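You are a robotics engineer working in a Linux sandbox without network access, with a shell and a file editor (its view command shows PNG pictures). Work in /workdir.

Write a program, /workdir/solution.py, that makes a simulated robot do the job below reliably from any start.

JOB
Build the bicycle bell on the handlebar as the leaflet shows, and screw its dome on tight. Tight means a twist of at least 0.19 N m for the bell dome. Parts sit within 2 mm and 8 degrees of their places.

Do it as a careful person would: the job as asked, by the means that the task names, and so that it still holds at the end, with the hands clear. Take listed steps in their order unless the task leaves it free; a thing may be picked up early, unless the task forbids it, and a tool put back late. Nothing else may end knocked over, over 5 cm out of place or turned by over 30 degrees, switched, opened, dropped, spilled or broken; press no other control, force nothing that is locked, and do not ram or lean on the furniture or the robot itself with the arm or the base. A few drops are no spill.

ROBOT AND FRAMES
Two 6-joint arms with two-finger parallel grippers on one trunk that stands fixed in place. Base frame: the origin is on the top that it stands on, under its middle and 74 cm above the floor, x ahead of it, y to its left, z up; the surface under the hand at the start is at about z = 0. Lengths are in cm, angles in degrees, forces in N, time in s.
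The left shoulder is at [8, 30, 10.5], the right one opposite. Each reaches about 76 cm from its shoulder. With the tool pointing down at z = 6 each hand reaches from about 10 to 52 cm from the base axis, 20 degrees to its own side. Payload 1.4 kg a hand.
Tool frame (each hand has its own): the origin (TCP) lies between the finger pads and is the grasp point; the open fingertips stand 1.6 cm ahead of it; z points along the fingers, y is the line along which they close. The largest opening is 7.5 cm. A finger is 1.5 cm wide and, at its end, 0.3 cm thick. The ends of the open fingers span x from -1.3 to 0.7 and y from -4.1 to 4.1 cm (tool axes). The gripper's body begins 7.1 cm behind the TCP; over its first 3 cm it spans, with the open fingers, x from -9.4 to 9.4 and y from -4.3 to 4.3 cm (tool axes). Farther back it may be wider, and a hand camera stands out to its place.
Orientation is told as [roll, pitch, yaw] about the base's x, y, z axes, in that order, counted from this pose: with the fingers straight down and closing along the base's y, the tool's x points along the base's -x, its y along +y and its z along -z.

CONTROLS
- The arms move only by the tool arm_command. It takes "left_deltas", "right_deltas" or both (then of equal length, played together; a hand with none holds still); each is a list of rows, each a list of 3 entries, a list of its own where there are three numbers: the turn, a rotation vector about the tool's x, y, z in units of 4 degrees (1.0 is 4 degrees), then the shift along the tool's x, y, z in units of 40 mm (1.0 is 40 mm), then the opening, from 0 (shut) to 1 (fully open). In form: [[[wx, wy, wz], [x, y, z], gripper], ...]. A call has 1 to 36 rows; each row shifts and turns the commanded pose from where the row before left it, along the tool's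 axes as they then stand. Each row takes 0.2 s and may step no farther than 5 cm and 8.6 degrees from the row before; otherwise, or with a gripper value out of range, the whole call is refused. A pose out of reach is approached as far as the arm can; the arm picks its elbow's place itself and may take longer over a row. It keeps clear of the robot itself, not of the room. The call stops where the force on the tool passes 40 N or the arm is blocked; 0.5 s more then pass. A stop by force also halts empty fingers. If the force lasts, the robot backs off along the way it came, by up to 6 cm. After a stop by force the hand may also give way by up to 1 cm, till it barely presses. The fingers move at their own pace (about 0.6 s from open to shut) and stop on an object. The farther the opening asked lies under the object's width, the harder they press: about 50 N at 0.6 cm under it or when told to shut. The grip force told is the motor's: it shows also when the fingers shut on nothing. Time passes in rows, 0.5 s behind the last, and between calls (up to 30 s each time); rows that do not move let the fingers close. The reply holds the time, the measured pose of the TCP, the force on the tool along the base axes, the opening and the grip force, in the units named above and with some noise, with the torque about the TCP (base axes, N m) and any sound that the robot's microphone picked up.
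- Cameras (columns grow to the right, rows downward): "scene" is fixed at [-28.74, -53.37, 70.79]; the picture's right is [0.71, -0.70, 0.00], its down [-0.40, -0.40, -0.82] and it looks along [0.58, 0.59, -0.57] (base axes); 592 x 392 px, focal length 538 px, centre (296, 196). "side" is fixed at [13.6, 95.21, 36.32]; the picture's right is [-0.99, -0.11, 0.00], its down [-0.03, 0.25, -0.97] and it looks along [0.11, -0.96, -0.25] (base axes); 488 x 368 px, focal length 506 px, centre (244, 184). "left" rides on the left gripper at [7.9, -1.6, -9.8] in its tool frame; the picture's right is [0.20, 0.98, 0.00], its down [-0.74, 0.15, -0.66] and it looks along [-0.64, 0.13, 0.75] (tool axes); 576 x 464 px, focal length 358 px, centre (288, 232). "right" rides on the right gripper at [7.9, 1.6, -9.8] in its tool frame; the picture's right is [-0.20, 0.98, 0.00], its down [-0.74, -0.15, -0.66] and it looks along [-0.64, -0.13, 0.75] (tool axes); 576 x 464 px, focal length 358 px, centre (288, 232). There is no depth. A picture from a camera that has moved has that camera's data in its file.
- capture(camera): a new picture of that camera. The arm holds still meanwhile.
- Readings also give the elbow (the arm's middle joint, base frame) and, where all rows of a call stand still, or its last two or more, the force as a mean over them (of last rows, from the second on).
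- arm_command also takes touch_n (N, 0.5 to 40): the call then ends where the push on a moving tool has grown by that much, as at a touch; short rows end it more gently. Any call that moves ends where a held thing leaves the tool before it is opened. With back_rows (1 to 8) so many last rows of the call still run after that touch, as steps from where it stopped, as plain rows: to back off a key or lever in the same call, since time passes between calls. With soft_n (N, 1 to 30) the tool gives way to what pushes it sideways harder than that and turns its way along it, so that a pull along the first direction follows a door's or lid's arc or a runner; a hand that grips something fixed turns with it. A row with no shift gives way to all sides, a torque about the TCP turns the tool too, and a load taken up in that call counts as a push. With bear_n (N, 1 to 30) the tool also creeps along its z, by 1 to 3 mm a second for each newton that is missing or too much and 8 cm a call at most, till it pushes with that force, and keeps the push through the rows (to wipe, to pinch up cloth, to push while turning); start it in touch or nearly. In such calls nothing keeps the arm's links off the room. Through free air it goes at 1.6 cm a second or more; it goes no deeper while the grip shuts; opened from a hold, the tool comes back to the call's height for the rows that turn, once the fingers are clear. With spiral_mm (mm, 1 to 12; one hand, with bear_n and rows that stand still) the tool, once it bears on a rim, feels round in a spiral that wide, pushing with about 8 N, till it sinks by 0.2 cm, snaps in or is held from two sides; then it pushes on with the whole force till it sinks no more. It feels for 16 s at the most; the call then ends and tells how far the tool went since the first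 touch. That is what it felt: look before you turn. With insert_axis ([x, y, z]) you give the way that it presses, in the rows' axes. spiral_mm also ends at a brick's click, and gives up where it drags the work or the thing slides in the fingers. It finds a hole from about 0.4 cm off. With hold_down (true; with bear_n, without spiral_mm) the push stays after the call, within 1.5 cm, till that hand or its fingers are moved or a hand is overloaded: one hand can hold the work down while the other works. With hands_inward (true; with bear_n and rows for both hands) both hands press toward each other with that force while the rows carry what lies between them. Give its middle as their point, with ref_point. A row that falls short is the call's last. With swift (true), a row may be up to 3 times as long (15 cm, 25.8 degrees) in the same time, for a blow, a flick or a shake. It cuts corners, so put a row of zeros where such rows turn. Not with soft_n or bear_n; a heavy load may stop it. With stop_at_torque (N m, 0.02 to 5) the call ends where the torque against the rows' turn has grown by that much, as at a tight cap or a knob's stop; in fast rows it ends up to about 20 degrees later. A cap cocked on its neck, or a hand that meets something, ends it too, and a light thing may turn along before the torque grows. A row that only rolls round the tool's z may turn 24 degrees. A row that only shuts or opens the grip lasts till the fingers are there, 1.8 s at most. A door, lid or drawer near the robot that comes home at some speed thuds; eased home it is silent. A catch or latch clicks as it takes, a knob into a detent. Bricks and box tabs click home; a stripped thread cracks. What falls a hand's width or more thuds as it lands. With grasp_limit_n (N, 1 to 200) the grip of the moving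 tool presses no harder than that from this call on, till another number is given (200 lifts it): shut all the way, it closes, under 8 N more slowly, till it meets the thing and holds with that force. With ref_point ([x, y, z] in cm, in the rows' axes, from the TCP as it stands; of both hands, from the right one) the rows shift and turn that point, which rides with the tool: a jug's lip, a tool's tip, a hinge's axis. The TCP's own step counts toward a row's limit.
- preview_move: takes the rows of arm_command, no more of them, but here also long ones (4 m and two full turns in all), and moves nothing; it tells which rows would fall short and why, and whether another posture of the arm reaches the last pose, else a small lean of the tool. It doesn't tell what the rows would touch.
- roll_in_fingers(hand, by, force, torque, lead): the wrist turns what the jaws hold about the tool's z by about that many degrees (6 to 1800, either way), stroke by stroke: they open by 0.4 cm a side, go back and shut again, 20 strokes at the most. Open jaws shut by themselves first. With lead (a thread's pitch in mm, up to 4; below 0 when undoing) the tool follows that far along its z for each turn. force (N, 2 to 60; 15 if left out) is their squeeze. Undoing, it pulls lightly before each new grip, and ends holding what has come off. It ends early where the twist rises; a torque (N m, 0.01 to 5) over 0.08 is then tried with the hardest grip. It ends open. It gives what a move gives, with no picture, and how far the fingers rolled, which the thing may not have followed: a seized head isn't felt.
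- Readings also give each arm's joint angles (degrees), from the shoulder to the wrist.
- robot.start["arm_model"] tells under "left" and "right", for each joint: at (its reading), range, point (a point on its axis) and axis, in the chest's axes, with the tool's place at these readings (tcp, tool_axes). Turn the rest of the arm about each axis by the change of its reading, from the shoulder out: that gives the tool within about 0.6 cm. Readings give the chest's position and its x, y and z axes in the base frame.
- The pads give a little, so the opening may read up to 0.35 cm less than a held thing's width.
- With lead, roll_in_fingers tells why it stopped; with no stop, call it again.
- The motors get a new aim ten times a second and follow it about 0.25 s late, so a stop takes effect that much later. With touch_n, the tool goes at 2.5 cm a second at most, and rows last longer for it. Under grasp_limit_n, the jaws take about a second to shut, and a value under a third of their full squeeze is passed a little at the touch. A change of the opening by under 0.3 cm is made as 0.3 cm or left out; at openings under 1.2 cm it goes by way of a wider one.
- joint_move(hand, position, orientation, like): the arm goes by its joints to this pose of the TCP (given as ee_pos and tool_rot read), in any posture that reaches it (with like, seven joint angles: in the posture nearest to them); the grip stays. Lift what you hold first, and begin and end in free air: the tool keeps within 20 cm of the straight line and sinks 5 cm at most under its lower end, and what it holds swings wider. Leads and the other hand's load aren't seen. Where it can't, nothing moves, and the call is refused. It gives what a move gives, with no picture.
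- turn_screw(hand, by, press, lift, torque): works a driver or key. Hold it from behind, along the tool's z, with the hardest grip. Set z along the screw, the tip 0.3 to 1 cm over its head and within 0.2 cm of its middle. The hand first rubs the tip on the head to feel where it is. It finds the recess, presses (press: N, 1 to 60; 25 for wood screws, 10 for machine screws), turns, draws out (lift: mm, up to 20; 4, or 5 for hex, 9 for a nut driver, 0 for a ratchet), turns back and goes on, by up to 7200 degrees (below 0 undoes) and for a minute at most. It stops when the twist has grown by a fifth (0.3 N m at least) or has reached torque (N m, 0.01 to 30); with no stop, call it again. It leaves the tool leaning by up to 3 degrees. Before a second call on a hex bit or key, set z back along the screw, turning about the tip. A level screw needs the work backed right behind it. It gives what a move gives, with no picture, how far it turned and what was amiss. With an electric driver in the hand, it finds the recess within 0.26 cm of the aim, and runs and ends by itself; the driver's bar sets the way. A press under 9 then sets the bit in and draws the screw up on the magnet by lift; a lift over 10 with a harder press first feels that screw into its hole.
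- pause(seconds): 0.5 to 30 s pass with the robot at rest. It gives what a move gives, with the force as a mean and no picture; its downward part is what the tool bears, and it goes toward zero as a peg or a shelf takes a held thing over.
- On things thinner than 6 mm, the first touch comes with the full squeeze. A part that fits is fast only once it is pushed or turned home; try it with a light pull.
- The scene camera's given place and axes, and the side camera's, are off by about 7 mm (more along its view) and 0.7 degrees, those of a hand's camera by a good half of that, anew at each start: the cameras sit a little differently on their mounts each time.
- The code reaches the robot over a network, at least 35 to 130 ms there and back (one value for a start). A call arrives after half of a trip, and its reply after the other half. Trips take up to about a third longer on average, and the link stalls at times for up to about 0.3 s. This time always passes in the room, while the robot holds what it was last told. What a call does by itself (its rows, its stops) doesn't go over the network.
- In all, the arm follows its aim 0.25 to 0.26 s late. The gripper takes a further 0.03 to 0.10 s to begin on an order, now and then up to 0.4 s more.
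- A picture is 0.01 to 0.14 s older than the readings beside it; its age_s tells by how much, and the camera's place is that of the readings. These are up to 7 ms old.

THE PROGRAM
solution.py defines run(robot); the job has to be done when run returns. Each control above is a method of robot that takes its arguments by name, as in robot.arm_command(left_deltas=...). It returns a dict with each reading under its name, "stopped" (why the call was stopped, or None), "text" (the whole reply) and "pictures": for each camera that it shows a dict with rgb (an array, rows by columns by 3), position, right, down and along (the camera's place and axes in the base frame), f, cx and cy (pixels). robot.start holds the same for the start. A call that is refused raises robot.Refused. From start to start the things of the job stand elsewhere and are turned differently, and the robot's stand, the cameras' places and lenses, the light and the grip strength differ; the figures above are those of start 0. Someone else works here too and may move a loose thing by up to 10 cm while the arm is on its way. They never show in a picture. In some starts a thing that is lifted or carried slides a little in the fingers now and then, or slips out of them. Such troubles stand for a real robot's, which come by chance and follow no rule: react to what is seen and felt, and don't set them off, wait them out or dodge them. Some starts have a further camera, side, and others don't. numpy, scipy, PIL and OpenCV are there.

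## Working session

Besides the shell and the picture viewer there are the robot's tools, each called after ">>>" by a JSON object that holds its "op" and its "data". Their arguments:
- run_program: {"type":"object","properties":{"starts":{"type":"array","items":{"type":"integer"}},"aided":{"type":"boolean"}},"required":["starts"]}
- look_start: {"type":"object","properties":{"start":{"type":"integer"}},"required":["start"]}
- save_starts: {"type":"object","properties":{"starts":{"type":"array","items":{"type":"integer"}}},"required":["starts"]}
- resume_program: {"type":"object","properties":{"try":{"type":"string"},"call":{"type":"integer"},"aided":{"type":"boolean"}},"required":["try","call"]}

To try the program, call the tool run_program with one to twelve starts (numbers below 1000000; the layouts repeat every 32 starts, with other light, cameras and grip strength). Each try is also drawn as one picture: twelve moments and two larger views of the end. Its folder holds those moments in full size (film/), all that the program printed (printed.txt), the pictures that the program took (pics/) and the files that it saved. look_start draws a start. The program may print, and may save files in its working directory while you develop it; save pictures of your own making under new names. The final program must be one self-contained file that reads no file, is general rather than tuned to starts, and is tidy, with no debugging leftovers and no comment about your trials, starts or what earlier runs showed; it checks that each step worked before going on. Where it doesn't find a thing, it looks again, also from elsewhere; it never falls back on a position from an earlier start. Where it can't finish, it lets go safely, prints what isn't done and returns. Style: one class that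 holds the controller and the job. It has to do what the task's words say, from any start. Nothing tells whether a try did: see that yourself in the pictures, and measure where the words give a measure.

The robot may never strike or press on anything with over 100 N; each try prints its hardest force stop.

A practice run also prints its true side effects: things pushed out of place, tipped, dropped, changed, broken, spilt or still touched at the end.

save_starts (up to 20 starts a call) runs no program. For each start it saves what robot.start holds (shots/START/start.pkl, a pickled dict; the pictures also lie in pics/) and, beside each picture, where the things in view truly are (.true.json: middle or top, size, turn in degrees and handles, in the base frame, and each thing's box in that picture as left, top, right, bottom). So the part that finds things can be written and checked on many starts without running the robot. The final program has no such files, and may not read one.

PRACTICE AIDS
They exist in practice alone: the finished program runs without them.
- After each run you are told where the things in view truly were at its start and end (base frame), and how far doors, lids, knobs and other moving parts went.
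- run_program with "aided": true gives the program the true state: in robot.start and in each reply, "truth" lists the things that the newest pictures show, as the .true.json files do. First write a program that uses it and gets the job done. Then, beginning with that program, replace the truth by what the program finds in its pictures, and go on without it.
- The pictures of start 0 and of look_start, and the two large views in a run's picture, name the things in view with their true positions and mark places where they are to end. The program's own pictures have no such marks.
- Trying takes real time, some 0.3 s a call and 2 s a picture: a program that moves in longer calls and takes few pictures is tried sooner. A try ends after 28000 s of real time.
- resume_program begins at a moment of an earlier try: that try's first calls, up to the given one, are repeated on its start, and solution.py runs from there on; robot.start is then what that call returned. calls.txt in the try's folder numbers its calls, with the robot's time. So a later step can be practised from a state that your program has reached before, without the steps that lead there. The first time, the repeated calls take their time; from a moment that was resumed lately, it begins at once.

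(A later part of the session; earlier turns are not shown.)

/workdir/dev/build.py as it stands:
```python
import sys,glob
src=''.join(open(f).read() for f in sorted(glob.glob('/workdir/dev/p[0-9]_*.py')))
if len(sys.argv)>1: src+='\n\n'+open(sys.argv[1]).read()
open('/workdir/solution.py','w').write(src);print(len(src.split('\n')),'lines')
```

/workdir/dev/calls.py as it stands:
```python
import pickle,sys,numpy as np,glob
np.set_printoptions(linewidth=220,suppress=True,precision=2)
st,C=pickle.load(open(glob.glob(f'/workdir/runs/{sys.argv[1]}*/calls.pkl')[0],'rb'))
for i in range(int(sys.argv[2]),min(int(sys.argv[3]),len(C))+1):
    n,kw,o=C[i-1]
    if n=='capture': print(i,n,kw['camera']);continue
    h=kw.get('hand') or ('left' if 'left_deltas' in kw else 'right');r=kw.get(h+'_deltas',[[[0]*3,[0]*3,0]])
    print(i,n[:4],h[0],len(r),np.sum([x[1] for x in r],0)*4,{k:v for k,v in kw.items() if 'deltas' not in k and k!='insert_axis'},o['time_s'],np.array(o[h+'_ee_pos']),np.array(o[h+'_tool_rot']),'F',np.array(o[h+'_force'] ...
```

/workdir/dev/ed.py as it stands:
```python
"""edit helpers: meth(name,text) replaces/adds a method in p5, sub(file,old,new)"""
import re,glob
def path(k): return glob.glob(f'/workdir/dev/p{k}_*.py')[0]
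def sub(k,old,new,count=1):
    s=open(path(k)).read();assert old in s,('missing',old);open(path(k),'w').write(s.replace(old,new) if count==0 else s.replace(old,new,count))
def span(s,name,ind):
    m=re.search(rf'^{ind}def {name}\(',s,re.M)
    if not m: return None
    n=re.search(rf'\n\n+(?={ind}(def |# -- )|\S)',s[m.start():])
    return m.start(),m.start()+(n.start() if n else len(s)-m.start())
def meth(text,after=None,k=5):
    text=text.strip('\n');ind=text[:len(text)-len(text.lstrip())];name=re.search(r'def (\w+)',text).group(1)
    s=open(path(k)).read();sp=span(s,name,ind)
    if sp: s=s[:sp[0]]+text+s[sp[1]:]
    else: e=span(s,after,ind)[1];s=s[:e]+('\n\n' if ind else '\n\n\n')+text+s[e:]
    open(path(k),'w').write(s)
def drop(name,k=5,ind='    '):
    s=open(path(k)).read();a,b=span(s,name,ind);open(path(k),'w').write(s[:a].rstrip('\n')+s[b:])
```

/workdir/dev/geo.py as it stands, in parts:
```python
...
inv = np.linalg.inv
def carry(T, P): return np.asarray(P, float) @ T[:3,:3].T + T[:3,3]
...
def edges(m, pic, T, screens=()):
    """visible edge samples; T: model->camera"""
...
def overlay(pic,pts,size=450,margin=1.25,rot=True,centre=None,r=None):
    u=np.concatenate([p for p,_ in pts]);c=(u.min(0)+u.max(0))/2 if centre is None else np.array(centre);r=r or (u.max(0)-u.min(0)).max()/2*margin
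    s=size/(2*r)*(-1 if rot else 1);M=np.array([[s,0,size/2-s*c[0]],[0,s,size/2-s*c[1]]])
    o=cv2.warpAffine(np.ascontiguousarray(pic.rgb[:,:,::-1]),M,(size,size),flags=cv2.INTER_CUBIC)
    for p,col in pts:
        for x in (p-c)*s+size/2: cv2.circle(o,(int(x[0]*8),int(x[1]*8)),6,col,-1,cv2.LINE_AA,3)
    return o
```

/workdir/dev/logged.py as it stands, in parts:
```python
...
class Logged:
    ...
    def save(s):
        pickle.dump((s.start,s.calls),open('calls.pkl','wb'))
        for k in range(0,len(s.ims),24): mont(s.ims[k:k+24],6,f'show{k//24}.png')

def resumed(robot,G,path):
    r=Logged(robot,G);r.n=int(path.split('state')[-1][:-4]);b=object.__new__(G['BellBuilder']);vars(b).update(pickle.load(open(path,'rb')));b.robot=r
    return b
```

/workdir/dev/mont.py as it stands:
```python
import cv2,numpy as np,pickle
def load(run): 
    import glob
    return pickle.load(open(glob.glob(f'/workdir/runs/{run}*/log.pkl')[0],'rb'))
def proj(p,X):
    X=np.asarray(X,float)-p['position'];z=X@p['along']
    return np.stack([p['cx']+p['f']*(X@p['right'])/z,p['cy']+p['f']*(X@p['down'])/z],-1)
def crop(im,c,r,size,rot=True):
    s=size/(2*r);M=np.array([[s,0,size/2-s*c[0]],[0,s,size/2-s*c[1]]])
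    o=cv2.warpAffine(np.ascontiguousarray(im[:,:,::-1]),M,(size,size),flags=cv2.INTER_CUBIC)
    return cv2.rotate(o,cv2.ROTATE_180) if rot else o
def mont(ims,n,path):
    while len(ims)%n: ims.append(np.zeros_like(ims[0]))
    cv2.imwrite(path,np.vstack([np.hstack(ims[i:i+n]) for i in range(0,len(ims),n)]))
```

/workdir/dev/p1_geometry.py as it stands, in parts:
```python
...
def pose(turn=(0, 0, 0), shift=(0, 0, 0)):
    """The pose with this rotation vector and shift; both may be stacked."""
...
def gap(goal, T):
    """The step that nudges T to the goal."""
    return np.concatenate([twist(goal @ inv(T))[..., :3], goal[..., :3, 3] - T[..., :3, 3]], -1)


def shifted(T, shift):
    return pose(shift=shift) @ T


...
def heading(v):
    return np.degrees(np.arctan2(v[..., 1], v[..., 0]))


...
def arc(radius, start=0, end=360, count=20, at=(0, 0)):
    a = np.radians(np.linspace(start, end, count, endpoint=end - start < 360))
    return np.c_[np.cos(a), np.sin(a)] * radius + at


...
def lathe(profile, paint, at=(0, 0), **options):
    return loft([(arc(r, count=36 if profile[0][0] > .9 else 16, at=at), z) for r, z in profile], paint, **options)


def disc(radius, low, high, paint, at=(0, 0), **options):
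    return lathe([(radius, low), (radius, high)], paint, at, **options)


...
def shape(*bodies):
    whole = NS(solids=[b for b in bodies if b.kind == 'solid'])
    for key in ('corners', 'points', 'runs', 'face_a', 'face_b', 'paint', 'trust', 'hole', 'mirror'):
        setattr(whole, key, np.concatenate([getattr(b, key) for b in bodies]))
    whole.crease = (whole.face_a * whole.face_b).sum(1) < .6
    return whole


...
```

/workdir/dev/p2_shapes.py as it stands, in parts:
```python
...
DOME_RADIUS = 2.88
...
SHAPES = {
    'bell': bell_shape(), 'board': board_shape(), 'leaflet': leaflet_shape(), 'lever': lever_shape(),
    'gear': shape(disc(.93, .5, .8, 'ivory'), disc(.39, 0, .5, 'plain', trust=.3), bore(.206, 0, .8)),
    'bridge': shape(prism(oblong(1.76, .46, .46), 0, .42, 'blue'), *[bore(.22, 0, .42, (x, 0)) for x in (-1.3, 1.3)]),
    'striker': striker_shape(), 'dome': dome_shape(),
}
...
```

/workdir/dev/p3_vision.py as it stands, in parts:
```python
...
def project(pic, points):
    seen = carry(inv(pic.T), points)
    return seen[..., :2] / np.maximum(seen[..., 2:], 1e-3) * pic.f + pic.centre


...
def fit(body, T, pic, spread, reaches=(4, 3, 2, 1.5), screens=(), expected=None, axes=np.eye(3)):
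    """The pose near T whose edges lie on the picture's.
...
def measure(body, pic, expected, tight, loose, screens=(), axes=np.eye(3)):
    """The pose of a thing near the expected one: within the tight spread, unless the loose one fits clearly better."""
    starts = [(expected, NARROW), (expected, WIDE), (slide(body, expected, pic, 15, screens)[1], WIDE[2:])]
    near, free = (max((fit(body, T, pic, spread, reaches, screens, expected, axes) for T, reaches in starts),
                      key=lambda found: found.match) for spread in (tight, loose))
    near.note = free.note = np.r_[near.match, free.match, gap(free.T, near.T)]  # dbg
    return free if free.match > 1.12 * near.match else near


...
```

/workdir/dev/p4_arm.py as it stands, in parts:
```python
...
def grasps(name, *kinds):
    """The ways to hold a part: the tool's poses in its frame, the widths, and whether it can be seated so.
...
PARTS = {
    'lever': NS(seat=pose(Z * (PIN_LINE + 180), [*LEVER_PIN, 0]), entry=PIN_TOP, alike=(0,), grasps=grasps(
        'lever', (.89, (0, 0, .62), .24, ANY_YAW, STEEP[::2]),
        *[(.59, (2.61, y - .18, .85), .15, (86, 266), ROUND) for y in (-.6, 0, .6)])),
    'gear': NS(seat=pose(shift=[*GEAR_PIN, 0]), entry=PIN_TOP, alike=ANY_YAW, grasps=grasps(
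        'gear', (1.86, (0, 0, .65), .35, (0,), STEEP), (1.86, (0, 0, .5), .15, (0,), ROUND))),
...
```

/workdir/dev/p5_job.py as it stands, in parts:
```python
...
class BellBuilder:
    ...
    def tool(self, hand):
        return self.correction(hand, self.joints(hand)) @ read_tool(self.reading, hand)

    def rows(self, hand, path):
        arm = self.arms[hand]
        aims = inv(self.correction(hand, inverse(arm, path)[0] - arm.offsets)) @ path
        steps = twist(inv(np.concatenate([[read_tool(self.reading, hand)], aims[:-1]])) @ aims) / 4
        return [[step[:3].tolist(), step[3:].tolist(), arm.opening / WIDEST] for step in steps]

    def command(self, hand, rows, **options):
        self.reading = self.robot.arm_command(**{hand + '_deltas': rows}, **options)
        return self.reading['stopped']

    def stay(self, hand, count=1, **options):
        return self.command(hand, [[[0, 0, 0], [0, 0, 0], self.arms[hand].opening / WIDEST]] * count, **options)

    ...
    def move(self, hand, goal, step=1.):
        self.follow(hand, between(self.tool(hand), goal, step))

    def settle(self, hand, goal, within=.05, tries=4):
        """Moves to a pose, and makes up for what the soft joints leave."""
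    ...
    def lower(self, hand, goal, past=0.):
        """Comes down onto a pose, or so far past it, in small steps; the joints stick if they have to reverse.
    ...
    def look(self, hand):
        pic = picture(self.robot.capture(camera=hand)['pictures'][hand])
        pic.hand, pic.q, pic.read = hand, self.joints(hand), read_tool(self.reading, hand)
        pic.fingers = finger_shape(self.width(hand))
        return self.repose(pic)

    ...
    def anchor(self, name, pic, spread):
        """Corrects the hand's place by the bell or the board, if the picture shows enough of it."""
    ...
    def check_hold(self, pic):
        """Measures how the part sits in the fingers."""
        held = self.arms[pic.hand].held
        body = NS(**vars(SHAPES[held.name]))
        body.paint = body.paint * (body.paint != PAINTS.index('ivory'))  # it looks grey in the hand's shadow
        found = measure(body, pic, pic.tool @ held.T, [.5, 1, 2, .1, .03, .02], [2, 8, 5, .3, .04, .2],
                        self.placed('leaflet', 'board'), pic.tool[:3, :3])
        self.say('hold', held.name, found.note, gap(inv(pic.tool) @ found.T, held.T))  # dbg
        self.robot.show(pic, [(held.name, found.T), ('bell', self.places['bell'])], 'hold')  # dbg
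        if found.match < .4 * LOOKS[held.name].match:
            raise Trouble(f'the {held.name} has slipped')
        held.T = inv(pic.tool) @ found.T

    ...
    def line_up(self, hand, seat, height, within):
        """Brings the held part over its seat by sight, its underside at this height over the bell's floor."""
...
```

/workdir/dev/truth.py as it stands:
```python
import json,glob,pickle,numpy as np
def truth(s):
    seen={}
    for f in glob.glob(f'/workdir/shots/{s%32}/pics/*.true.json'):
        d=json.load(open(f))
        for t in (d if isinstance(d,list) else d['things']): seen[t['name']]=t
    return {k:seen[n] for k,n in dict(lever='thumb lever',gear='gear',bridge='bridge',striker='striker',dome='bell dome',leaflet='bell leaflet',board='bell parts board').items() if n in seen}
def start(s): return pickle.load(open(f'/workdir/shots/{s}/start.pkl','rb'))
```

```bash
cd /workdir; cat runs/021_start59/printed.txt | cut -c1-260; tail -32 runs/021_start59/solution.py; cd dev; python calls.py 023 145 161
```

```text
start 394.3 tcp [-0.06 -0.06  2.78] tilt [ 3.73 -1.8 ] yaw -120 F [-1.3, -0.7, -1.2] T [0.01, -0.02, -0.01] 5.59 54.5 {}
bear 395.4 tcp [-0.01  0.01  2.78] tilt [ 3.6  -1.84] yaw -120 F [-0.9, -0.4, 3.1] T [0.08, -0.03, -0.05] 5.59 54.6 {'right_mean force': [-1.07, -1.35, 2.76]}
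turn 396.8 tcp [-0.09  0.02  2.77] tilt [ 3.48 -2.21] yaw -142 F [1.9, 2.0, 3.0] T [-0.48, 0.46, 0.1] 5.59 54.0 {}
turn 398.1 tcp [-0.11  0.04  2.69] tilt [ 3.22 -2.13] yaw -166 F [0.9, -3.0, 2.0] T [0.04, 0.36, 0.09] 5.59 54.9 {}
turn 399.4 tcp [-0.09  0.05  2.63] tilt [ 2.74 -1.69] yaw 170 F [0.8, 0.2, 5.3] T [-0.07, 0.54, 0.05] 5.59 55.0 {}
turn 400.6 tcp [-0.1   0.13  2.61] tilt [ 3.02 -1.16] yaw 146 F [-0.5, -2.1, 3.4] T [0.19, 0.18, 0.03] 5.59 54.5 {}
roll 429.5 tcp [-0.13  0.07  2.69] tilt [ 2.91 -0.62] yaw 145 F [-0.5, -0.8, -0.5] T [0.0, 0.02, 0.02] 7.13 0.1 {'right_mean force': [-0.57, -0.47, -0.48], 'fingers rolled': 360.0, 'strokes': 4}
['right_joint angles: [41.4, 14.2, 0.0, 94.1, 67.5, 90.4, -12.2]', 'right_elbow: [12.4, -24.4, 36.1]', 'chest position: [0.0, 0.0, 10.51]', 'chest axes: [[1.0, 0.0, 0.0], [0.0, 1.0, 0.0], [0.0, 0.0, 1.0]]', 'fingers rolled: 360.0', 'strokes: 4']
roll 460.9 tcp [-0.11 -0.01  2.69] tilt [ 2.8  -0.89] yaw 146 F [0.3, 0.8, -0.6] T [-0.01, -0.03, 0.04] 7.13 0.1 {'right_mean force': [-0.38, -0.5, -0.21], 'fingers rolled': 360.0, 'strokes': 4}
['right_joint angles: [41.5, 14.4, 0.0, 94.0, 67.7, 90.6, -12.7]', 'right_elbow: [12.4, -24.31, 36.1]', 'chest position: [0.0, 0.0, 10.51]', 'chest axes: [[1.0, 0.0, 0.0], [0.0, 1.0, 0.0], [0.0, 0.0, 1.0]]', 'fingers rolled: 360.0', 'strokes: 4']
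roll 506.2 tcp [-0.03  0.09  2.45] tilt [ 3.01 -0.8 ] yaw 146 F [-0.1, 0.2, 0.1] T [-0.01, -0.01, 0.02] 7.51 0.0 {'right_mean force': [-0.08, -0.11, -0.14], 'fingers rolled': 360.0, 'strokes': 4}
['right_joint angles: [41.4, 14.5, 0.0, 94.4, 67.0, 90.6, -12.4]', 'right_elbow: [12.4, -24.31, 36.1]', 'chest position: [0.0, 0.0, 10.51]', 'chest axes: [[1.0, 0.0, 0.0], [0.0, 1.0, 0.0], [0.0, 0.0, 1.0]]', 'fingers rolled: 360.0', 'strokes: 4']
   [328 roll_in_fingers] the twist at the wrist rose to the torque asked for []
roll 560.1 tcp [ 0.04 -0.    2.12] tilt [ 2.14 -1.17] yaw 108 F [0.1, 0.3, 0.6] T [0.03, 0.02, -0.04] 7.51 0.0 {'right_mean force': [-0.25, -0.31, -0.25], 'fingers rolled': 238.0, 'strokes': 4}
['right_elbow: [13.1, -24.81, 36.0]', 'chest position: [0.0, 0.0, 10.51]', 'chest axes: [[1.0, 0.0, 0.0], [0.0, 1.0, 0.0], [0.0, 0.0, 1.0]]', 'fingers rolled: 238.0', 'strokes: 4', 'stopped: the twist at the wrist rose to the torque asked for']
   [330 roll_in_fingers] the twist at the wrist rose to the torque asked for []
roll 585.6 tcp [-0.02  0.06  1.93] tilt [ 2.31 -1.78] yaw 98 F [0.1, -0.6, 0.6] T [0.01, 0.02, -0.02] 7.51 0.1 {'right_mean force': [0.04, 0.04, 0.15], 'fingers rolled': 0.0, 'strokes': 2}
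['right_elbow: [12.99, -25.0, 36.1]', 'chest position: [0.0, 0.0, 10.51]', 'chest axes: [[1.0, 0.0, 0.0], [0.0, 1.0, 0.0], [0.0, 0.0, 1.0]]', 'fingers rolled: 0.0', 'strokes: 2', 'stopped: the twist at the wrist rose to the torque asked for']
        for name in PARTS:
            while name not in self.seated:
                self.robot.snapshot(self)  # dbg
                leg = self.pick(name)
                if leg.seats:
                    self.seat(name, leg)
                else:
                    self.put_down(leg)


def run(robot):
    robot = __import__('logged').Logged(robot, globals())  # dbg
    try:  # dbg
        BellBuilder(robot).build()  # dedent
    finally: robot.save()  # dbg


def run(robot):
    b=__import__('logged').resumed(robot,globals(),'/workdir/runs/020_start59/state316.pkl');r=b.robot;h='right'
    seat=pose(shift=[0,0,.4])
    def tell(tag):
        o=b.reading;T=inv(b.places['bell'])@b.tool(h)
        print(tag,o['time_s'],'tcp',T[:3,3],'tilt',(T[:3,2]*57.3)[:2],'yaw',round(heading(T[:3,1])),'F',o[h+'_force'],'T',o[h+'_wrist_torque'],o[h+'_gripper_width'],o[h+'_finger_force'],{k:v for k,v in o.items() if k not in robot.start and k!='pictures' and 'left' not in k and k!='text'})
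    try:
        tell('start')
        b.stay(h,2,bear_n=4);tell('bear')
        for i in range(4):
            b.command(h,[[[0,0,2],[0,0,0],b.arms[h].opening/7.5]]*3,bear_n=4,stop_at_torque=.15);tell('turn')
        for i in range(5):
            b.reading=r.roll_in_fingers(hand=h,by=360,force=15,torque=.24,lead=.8);tell('roll');print(b.reading['text'].split('\n')[-6:])
            pic=b.look(h);r.show(pic,[('dome',b.places['bell']@seat),('bell',b.places['bell'])],'roll')
    finally: r.save()
145 arm_ r 1 [ 0.45 -0.09  0.37] {} 538.4 [ 29.92 -10.1   11.13] [ -3.1   2.9 148.8] F [1.1 1.2 0.9] T [0.02 0.06 0.03] 5.59 53.5 
146 arm_ r 1 [0.14 0.04 0.23] {} 539.2 [ 30.05 -10.25  10.89] [ -3.    3.1 148.6] F [-0.8  0.4 -0.9] T [ 0.02  0.02 -0.01] 5.59 53.7 
147 arm_ r 1 [-0.04 -0.03 -0.02] {} 540.1 [ 30.03 -10.25  10.85] [ -2.9   3.2 148.5] F [ 0.  -1.1  0.7] T [0.02 0.   0.01] 5.59 53.8 
148 arm_ r 1 [-0.02 -0.04 -0.05] {} 540.9 [ 30.02 -10.24  10.86] [ -2.9   3.2 148.5] F [-0.4 -0.8 -1.2] T [-0.02  0.01  0.02] 5.59 53.7 
149 arm_ r 1 [-0.01 -0.02  0.21] {} 541.8 [ 30.09 -10.17  10.7 ] [ -2.8   3.2 148.5] F [-0.2  0.4 -0.6] T [ 0.03  0.05 -0.01] 5.59 53.6 
150 arm_ r 1 [-0.02  0.03  0.2 ] {} 542.6 [ 30.11 -10.22  10.43] [ -2.9   3.4 148.5] F [ 1.4  2.4 -0.1] T [ 0.01  0.03 -0.01] 5.59 54.5 
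151 arm_ r 1 [-0.04  0.01  0.2 ] {} 543.5 [ 29.99 -10.32  10.12] [ -2.6   3.5 148.5] F [ 0.5  0.  -1.1] T [ 0.    0.   -0.05] 5.59 52.9 
152 arm_ r 1 [-0.01 -0.07  0.2 ] {} 544.3 [ 30.01 -10.32  10.07] [ -2.6   3.5 148.5] F [-0.7 -0.7  0.8] T [0.04 0.07 0.01] 5.59 53.9 
153 arm_ r 1 [-0.02 -0.06  0.2 ] {} 545.1 [ 29.99 -10.29  10.07] [ -2.6   3.5 148.5] F [-0.1  0.1  2.9] T [0.04 0.13 0.  ] 5.56 53.8 
154 arm_ r 1 [-0.   -0.05  0.2 ] {} 546.0 [ 30.01 -10.31  10.06] [ -2.6   3.5 148.5] F [-1.4  0.6  5.1] T [-0.01  0.15  0.  ] 5.56 53.5 
155 arm_ r 1 [ 0.03 -0.02 -0.44] {} 546.8 [ 30.01 -10.31  10.1 ] [ -2.7   3.6 148.5] F [-0.2  0.  -0.4] T [-0.01  0.02  0.  ] 5.56 53.7 
156 arm_ r 12 [ 0.03 -0.34  0.11] {'bear_n': 4} 549.8 [ 30.12 -10.38   9.9 ] [ 0.4  0.3 53.3] F [-0.1  0.6  6.5] T [0.04 0.17 0.05] 5.56 53.9 
157 arm_ r 1 [ 0.   -0.   -0.26] {} 550.7 [ 30.12 -10.38   9.9 ] [ 0.5  0.4 53.3] F [-0.3 -0.1  2.8] T [0.04 0.1  0.  ] 5.56 53.7 
158 arm_ r 1 [-0.   -0.   -0.26] {} 551.5 [ 30.13 -10.39   9.92] [ 0.5  0.3 53.3] F [-1.1 -0.8 -0.2] T [0.02 0.01 0.02] 5.56 53.6 
159 arm_ r 1 [-0.   -0.   -0.26] {} 552.3 [ 30.22 -10.29  10.08] [ 0.4  0.1 53.3] F [-0.5 -0.3 -0.8] T [-0.01  0.01  0.01] 5.56 53.8 
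160 arm_ r 1 [-0.   -0.   -0.26] {} 553.2 [ 30.4  -10.13  10.31] [ 0.3 -0.3 53.3] F [-1.7 -0.9 -1.4] T [-0.02 -0.02 -0.01] 5.56 53.7 
161 arm_ r 1 [-0.   -0.   -0.25] {} 554.0 [ 30.44 -10.09  10.43] [ 0.3 -0.3 53.2] F [-1.2 -0.5 -1. ] T [0.   0.01 0.02] 5.56 53.7 
```

View /workdir/runs/023_start59/film.png

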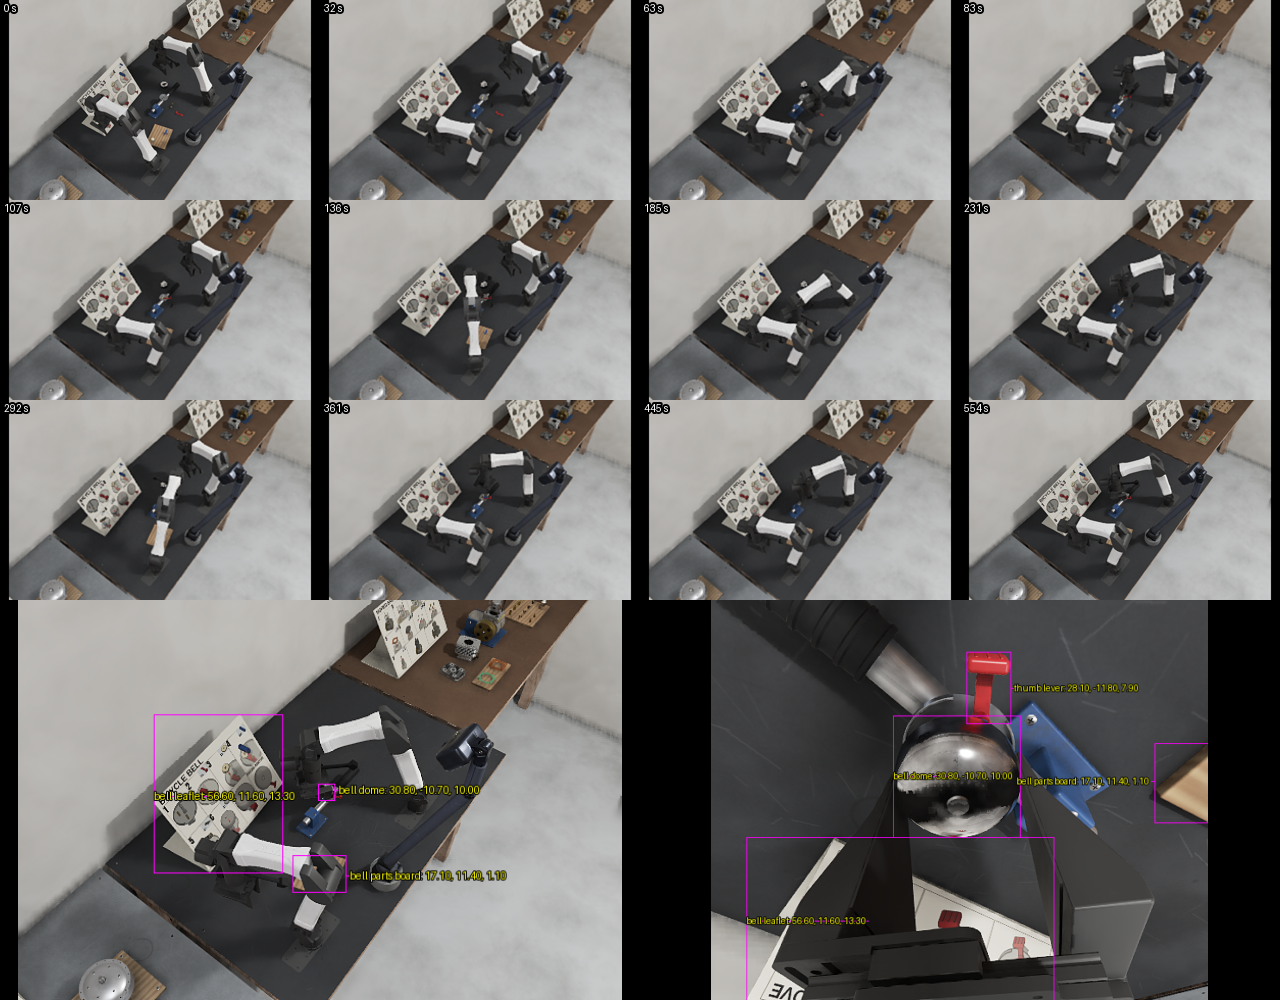

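```bash
cd /workdir/dev; cat > /tmp/e.py <<'E'
from ed import *
sub(3,"return free if free.match > 1.12 * near.match else near","return free if free.match > 1.05 * near.match + .05 else near")
sub(5,"""        found = measure(body, pic, pic.tool @ held.T, [.5, 1, 2, .1, .03, .02], [2, 8, 5, .3, .04, .2],
""","""        turns = [.1, .1, .1] if held.name == 'dome' else [.5, 1, 2]  # the dome's edges tell little of its tilt
        found = measure(body, pic, pic.tool @ held.T, [*turns, .1, .03, .02], [2, 8, 5, .3, .04, .2],
""")
E
PYTHONPATH=. python /tmp/e.py
cat > e_dome2.py <<'E'
def run(robot):
    b=__import__('logged').resumed(robot,globals(),'/workdir/runs/020_start59/state307.pkl');r=b.robot;h='right';b.reading=robot.start
    held=b.arms[h].held;say=b.say
    g=inv(PARTS['dome'].grasps.tools[0]);print(gap(held.T,g))
    held.T=shifted(g,[0,0,.1])
    def rel(): return inv(b.places['bell'])@b.tool(h)@held.T
    seat=pose(Z*150,[0,0,.8])
    def tell(tag):
        o=b.reading;print(tag,rel()[:3,3],round(heading(rel()[:3,0]),1),'F',o[h+'_force'],'T',o[h+'_wrist_torque'],o[h+'_gripper_width'])
    def at(x,y,z,yaw=0): return b.places['bell']@pose(Z*yaw,[x,y,z-.8])@seat@inv(held.T)
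    def see():
        pic=b.look(h);b.anchor('bell',pic,[.5,.5,1,.5,.5,.5]);b.check_hold(pic);tell('   seen')
    def tug():
        low=b.tool(h)[2,3]
        for i in range(10):
            b.move(h,shifted(b.tool(h),Z*.25));print('   tug',round(b.tool(h)[2,3]-low,2),b.reading[h+'_force'][2],end='')
            if b.tool(h)[2,3]>low+.2 or b.reading[h+'_force'][2]<-6: break
        print();return b.tool(h)[2,3]<=low+.2
    try:
        b.line_up(h,seat,1.6,.06);print(gap(held.T,g))
        b.say=lambda *a:None
        b.lower(h,at(0,0,.8),.5);tell('down');see()
        for a0 in range(0,220,56):
            b.stay(h,2,bear_n=4);tell('bear')
            b.command(h,b.rows(h,np.array([at(0,0,rel()[2,3],-a0-a) for a in range(8,57,8)])),bear_n=4);tell('turned')
            if tug(): break
        see()
    finally: r.save()
E
python build.py e_dome2.py
```

```text
1182 lines
```

>>> {"op": "resume_program", "data": {"try": "020_start59", "call": 306}}

```text
start 59: the program crashed; ended at 405 s after 21 calls; force stops 0; side effects: bell dome is still touched; picture: runs/024_start59/film.png
truly, at the start (base frame, cm): thumb lever middle [17.1, -10.4, 0.7], turned 62.0 degrees; gear middle [18.9, 16.0, 2.0], turned -74.0 degrees; bridge middle [15.4, 7.2, 2.2], turned -74.0 degrees; striker middle [24.8, -12.8, 0.7], turned 109.0 degrees; bell dome middle [40.1, -24.8, 1.3], turned 9.0 degrees; bell leaflet middle [56.6, 11.6, 13.3], turned -84.0 degrees; bell parts board middle [17.1, 11.4, 1.1], turned -74.0 degrees
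truly, at the end (base frame, cm): thumb lever middle [28.1, -11.8, 7.9], turned -88.0 degrees; bell dome middle [30.7, -10.8, 9.7], turned -166.0 degrees; bell parts board middle [17.1, 11.4, 1.1], turned -74.0 degrees; bell leaflet middle [56.6, 11.6, 13.3], turned -84.0 degrees
[-0.07 -3.84  0.35 -0.12  0.01 -0.08]
 387.9 #309 anchor bell 0.44 0.44 [-0.12 -0.08  0.07 -0.01 -0.04  0.05]
 387.9 #309 hold dome [ 0.21  0.31  1.72  3.57  1.29 -0.    0.01  0.16] [-0.42 -3.99 -1.23 -0.14  0.02 -0.15]
 387.9 #309 line up 1.6 [-2.34 -3.21 -0.8   0.12 -0.13 -0.15]
 391.0 #313 anchor bell 0.45 0.41 [-0.04 -0.26  0.13 -0.03  0.01  0.05]
 391.0 #313 hold dome [ 0.32  0.32  0.17 -0.22  0.73  0.01 -0.    0.02] [ 0.02  0.   -0.    0.01 -0.   -0.02]
 391.0 #313 line up 1.6 [-0.14 -0.33  0.27 -0.06 -0.    0.01]
[-0.41 -3.99 -1.23 -0.13  0.02 -0.07]
down [ 0.02 -0.08  0.87] 149.9 F [-0.7, -0.6, 0.0] T [-0.03, 0.02, 0.01] 5.59
   seen [ 0.09 -0.16  0.96] 149.9 F [-0.7, -0.6, 0.0] T [-0.03, 0.02, 0.01] 5.59
bear [ 0.08 -0.09  0.92] 149.9 F [0.6, -0.4, 4.3] T [0.01, 0.14, 0.0] 5.59
turned [ 0.03 -0.17  0.83] 94.6 F [-2.4, -1.1, 3.5] T [0.08, 0.01, 0.06] 5.59
   tug 0.04 0.4   tug 0.15 -0.9   tug 0.34 -1.0
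bear [0.26 0.1  1.05] 94.7 F [-1.0, 0.6, 4.9] T [0.01, 0.05, -0.04] 5.59
Traceback (most recent call last):
  File "solution.py", line 1178, in run
    b.command(h,b.rows(h,np.array([at(0,0,rel()[2,3],-a0-a) for a in range(8,57,8)])),bear_n=4);tell('turned')
    ~~~~~~~~~^^^^^^^^^^^^^^^^^^^^^^^^^^^^^^^^^^^^^^^^^^^^^^^^^^^^^^^^^^^^^^^^^^^^^^^^^^^^^^^^^^
  File "solution.py", line 660, in command
    self.reading = self.robot.arm_command(**{hand + '_deltas': rows}, **options)
                   ~~~~~~~~~~~~~~~~~~~~~~^^^^^^^^^^^^^^^^^^^^^^^^^^^^^^^^^^^^^^^
  File "/workdir/dev/logged.py", line 10, in call
    out=getattr(s.r,name)(**kw);s.n+=1
Refused: row 1 steps farther than a row can; nothing moved
```

```bash
cd /workdir/dev; python - <<'E'
s=open('e_dome2.py').read()
a=s.index("        b.lower(h,at(0,0,.8),.5);tell('down');see()");e=s.index("        see()\n    finally")
s=s[:a]+"""        for a0 in range(0,220,56):
            b.settle(h,at(.04,-.1,1.5,-a0));b.lower(h,at(0.04,-.1,.8,-a0),.5);tell('down')
            b.stay(h,2,bear_n=6);tell('bear')
            b.command(h,b.rows(h,np.array([at(.04,-.1,rel()[2,3],-a0-a) for a in range(7,57,7)])),bear_n=6);tell('turned')
            if tug(): break
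"""+s[e:]
open('e_dome2.py','w').write(s)
E
python build.py e_dome2.py
```

```text
1182 lines
```

>>> {"op": "resume_program", "data": {"try": "020_start59", "call": 306}}

```text
start 59: the program ran to its end; ended at 419 s after 38 calls; force stops 0; side effects: bell dome is still touched; picture: runs/025_start59/film.png
truly, at the start (base frame, cm): thumb lever middle [17.1, -10.4, 0.7], turned 62.0 degrees; gear middle [18.9, 16.0, 2.0], turned -74.0 degrees; bridge middle [15.4, 7.2, 2.2], turned -74.0 degrees; striker middle [24.8, -12.8, 0.7], turned 109.0 degrees; bell dome middle [40.1, -24.8, 1.3], turned 9.0 degrees; bell leaflet middle [56.6, 11.6, 13.3], turned -84.0 degrees; bell parts board middle [17.1, 11.4, 1.1], turned -74.0 degrees
truly, at the end (base frame, cm): thumb lever middle [28.1, -11.8, 7.9], turned -88.0 degrees; bell dome middle [30.5, -11.0, 9.4], turned -162.0 degrees; bell parts board middle [17.1, 11.4, 1.1], turned -74.0 degrees; bell leaflet middle [56.6, 11.6, 13.3], turned -84.0 degrees
[-0.07 -3.84  0.35 -0.12  0.01 -0.08]
 390.5 #312 anchor bell 0.46 0.44 [-0.38 -0.22  0.2  -0.01 -0.06  0.14]
 390.5 #312 hold dome [ 0.22  0.27  2.01  3.73 -0.35  0.01  0.01  0.15] [ 0.01 -0.03  0.   -0.13  0.03  0.  ]
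 390.5 #312 line up 1.6 [-0.44 -0.42  0.17  0.08 -0.14  0.1 ]
 394.3 #316 settle 3 [-0.    0.13 -0.07  0.01 -0.06  0.06]
 394.3 #317 anchor bell 0.46 0.44 [ 0.03 -0.1   0.12 -0.04  0.06 -0.01]
 394.3 #317 hold dome [ 0.22  0.3   1.47  3.3  -1.44  0.02 -0.01  0.17] [-0.46 -3.6   1.44  0.02 -0.   -0.17]
 394.3 #317 line up 1.6 [-1.38 -3.32  1.5  -0.06 -0.   -0.12]
 398.2 #321 settle 3 [0.02 0.06 0.05 0.03 0.05 0.14]
 398.2 #322 anchor bell 0.48 0.42 [ 0.01  0.13  0.18  0.06  0.04 -0.02]
 398.2 #322 hold dome [0.3  0.3  0.24 0.07 0.5  0.   0.   0.01] [ 0.02 -0.03 -0.   -0.   -0.01 -0.02]
 398.2 #322 line up 1.6 [-0.01  0.18  0.22  0.09  0.08  0.1 ]
 402.1 #327 anchor bell 0.45 0.43 [ 0.28  0.11 -0.34  0.   -0.05 -0.11]
 402.1 #327 hold dome [ 0.3   0.31  0.27 -0.    0.04 -0.    0.01  0.  ] [ 0.02 -0.02  0.    0.   -0.   -0.  ]
 402.1 #327 line up 1.6 [ 0.37  0.08 -0.41 -0.02 -0.01 -0.13]
[-0.41 -3.68  1.44 -0.11  0.02 -0.08]
down [ 0.05 -0.13  0.96] 149.8 F [-0.1, 0.5, -0.1] T [-0.01, -0.01, -0.01] 5.59
bear [ 0.04 -0.07  0.86] 149.9 F [0.1, 0.3, 4.3] T [-0.05, 0.13, -0.07] 5.59
turned [-0.02 -0.03  0.76] 95.7 F [0.9, 2.2, 8.0] T [-0.27, 0.62, 0.06] 5.59
   tug 0.01 3.1   tug 0.03 1.6   tug 0.04 -2.0   tug 0.06 -2.5   tug 0.09 -4.5   tug 0.13 -7.3
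   seen [-0.   -0.21  0.88] 90.7 F [-2.3, -1.8, -7.3] T [0.1, -0.35, 0.02] 5.59
```

```bash
cd /workdir/dev; cat lib.py | head -30; cat > v9.py <<'E'
import pickle,sys
from lib import *
import logged
from geo import overlay
from mont import mont
G=globals()
st,C=pickle.load(open('/workdir/runs/020_start59/calls.pkl','rb'))
b=object.__new__(BellBuilder);vars(b).update(pickle.load(open('/workdir/runs/020_start59/state307.pkl','rb')))
class R:
    def capture(s,camera): return s.o
b.robot=R();h='right';ims=[]
g=shifted(inv(PARTS['dome'].grasps.tools[0]),[0,0,.1])
body=NS(**vars(SHAPES['dome']));body.paint=body.paint*0
for n in (278,283,307):
    b.robot.o=C[n-1][2];b.reading=C[n-2][2];pic=b.look(h);rgb=C[n-1][2]['pictures'][h]['rgb']
    for sp in ([.1,.1,.1,.2,.04,.2],[2,8,5,.3,.04,.2]):
        f=measure(body,pic,pic.tool@g,sp,sp,[],pic.tool[:3,:3]);print(n,round(f.match,2),gap(inv(pic.tool)@f.T,g))
        c=carry(f.T,[0,0,1.3])
        ims.append(overlay(NS(rgb=((rgb/255.)**.6*255).astype(np.uint8)),[(edges(body,f.T,pic,stride=3).pixels,(0,255,0))],600,centre=project(pic,c),r=3.6*pic.f/np.linalg.norm(c-pic.T[:3,3])))
mont(ims[::2]+ims[1::2],3,'/tmp/a.png')
E
python v9.py
```

```text
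import sys,pickle,glob,time
sys.path.insert(0,'/workdir/dev')
for _f in sorted(glob.glob('/workdir/dev/p[0-9]_*.py')): exec(compile(open(_f).read(),_f,'exec'))
from mont import load,mont
from geo import overlay
from truth import truth,start
np.set_printoptions(linewidth=200,suppress=True,precision=2)
278 0.23 [ 0.04 -0.01 -0.   -0.17  0.02 -0.01]
278 0.3 [-0.25 -4.23 -2.62 -0.18  0.01 -0.11]
283 0.19 [-0.03 -0.04  0.    0.05  0.03 -0.15]
283 0.23 [-1.07 -1.47 -1.67 -0.07  0.05 -0.06]
307 0.21 [-0.    0.01 -0.    0.41  0.1  -0.59]
307 0.26 [-0.34 -2.32  1.94 -0.11  0.02 -0.08]
```

View /tmp/a.png

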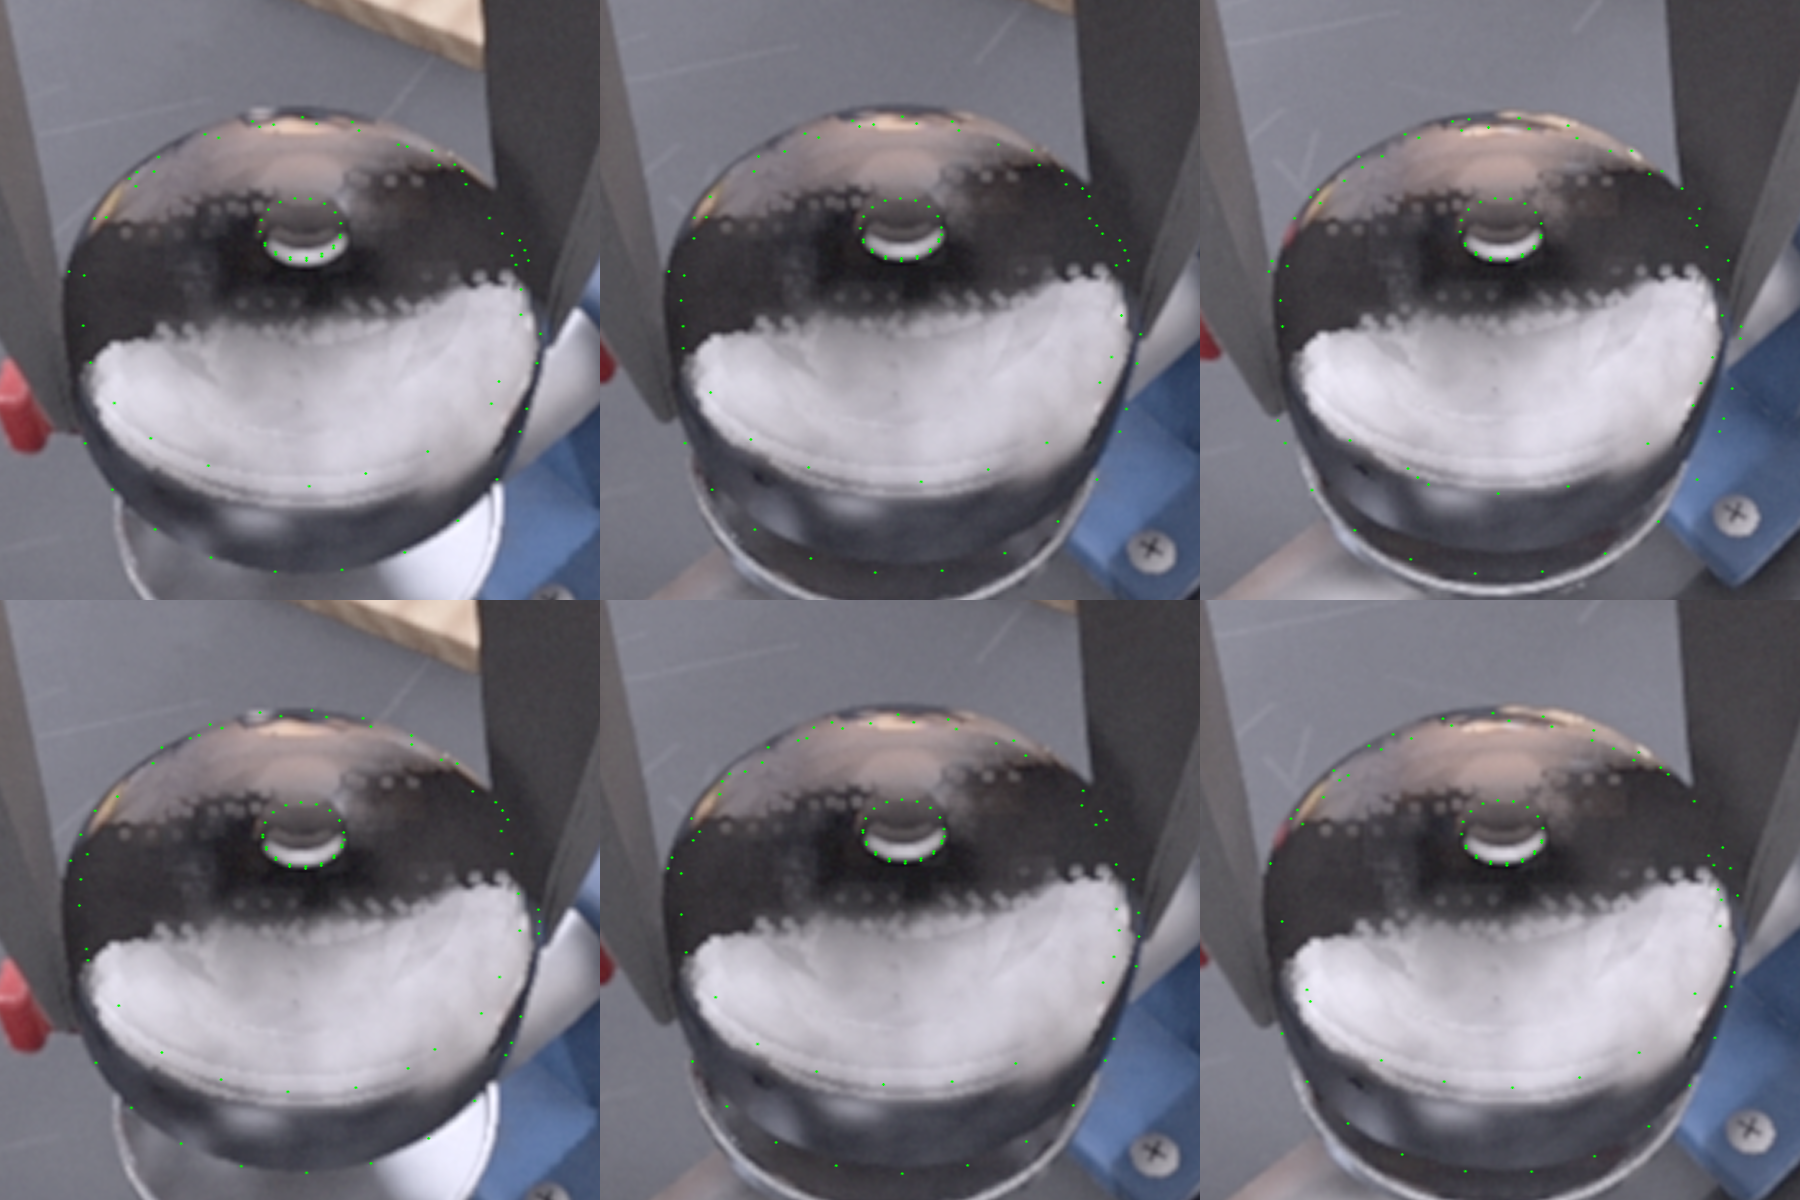

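```bash
cd /workdir/dev; cat > v9.py <<'E'
import pickle,sys
from lib import *
st,C=pickle.load(open('/workdir/runs/020_start59/calls.pkl','rb'))
b=object.__new__(BellBuilder);vars(b).update(pickle.load(open('/workdir/runs/020_start59/state307.pkl','rb')))
class R:
    def capture(s,camera): return s.o
b.robot=R();h='right';ims=[]
g=shifted(inv(PARTS['dome'].grasps.tools[0]),[0,0,.1])
def model(p=.74,H=1.7,c=.87):
    prof=[(DOME_RADIUS, 0), *(arc(1, 0, 81, 14) ** p * [DOME_RADIUS, H] + [0, c])]
    return shape(lathe(prof,'plain',step=.1),disc(.46, 2.56, 2.6, 'plain', trust=2.))
body=model()
D=pickle.load(open('/workdir/runs/020_start59/state252.pkl','rb'))['places']['dome']
b.arms[h].drift=np.eye(4)
for n in (255,264,278,283,307,316):
    b.robot.o=C[n-1][2];b.reading=C[n-2][2];pic=b.look(h);rgb=C[n-1][2]['pictures'][h]['rgb']
    if n<270: f=measure(body,pic,shifted(D,[.4,0,-.2]),[.3,.3,.3,1,1,1],[.3,.3,.3,1,1,1]);f2=fit(body,f.T,pic,[8,8,.1,1,1,1]);print(n,f.match,f2.match,gap(f2.T,f.T),f.T[:3,3],(inv(pic.tool)@f.T)[:3,3])
    else:
        sp=[.1,.1,.1,.2,.04,.2];f=measure(body,pic,pic.tool@g,sp,sp,[],pic.tool[:3,:3]);print(n,round(f.match,2),gap(inv(pic.tool)@f.T,g))
        sp=[2,8,.1,.3,.04,.2];f2=measure(body,pic,pic.tool@g,sp,sp,[],pic.tool[:3,:3]);print('  ',round(f2.match,2),gap(inv(pic.tool)@f2.T,g))
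    c=carry(f.T,[0,0,1.3])
    ims.append(overlay(NS(rgb=((rgb/255.)**.6*255).astype(np.uint8)),[(edges(body,f.T,pic,stride=2).pixels,(0,255,0))],600,centre=project(pic,c),r=3.6*pic.f/np.linalg.norm(c-pic.T[:3,3])))
mont(ims,3,'/tmp/a.png')
E
python v9.py
```

```text
255 0.5738386610260717 0.6095381110700057 [ 0.03  1.29 -0.   -0.03 -0.01 -0.01] [ 39.32 -25.55  -0.63] [0.1  0.4  6.41]
264 0.6689670638357662 0.7002000903535951 [ 1.   -0.06  0.    0.    0.02 -0.  ] [ 39.3  -25.37  -0.17] [0.17 0.06 2.68]
278 0.47 [ 0.01 -0.02 -0.   -0.21  0.03  0.07]
   0.59 [-1.78 -1.89 -0.   -0.27  0.04  0.12]
283 0.42 [-0.03 -0.04 -0.   -0.16 -0.02  0.09]
   0.48 [-1.23 -1.33 -0.   -0.18  0.03  0.04]
307 0.49 [-0.05 -0.02 -0.   -0.17 -0.02  0.11]
   0.52 [-1.43 -0.8   0.   -0.21  0.04  0.1 ]
316 0.53 [-0.05 -0.02 -0.   -0.06  0.01 -0.12]
   0.57 [-1.52 -0.08  0.   -0.07  0.04 -0.11]
```

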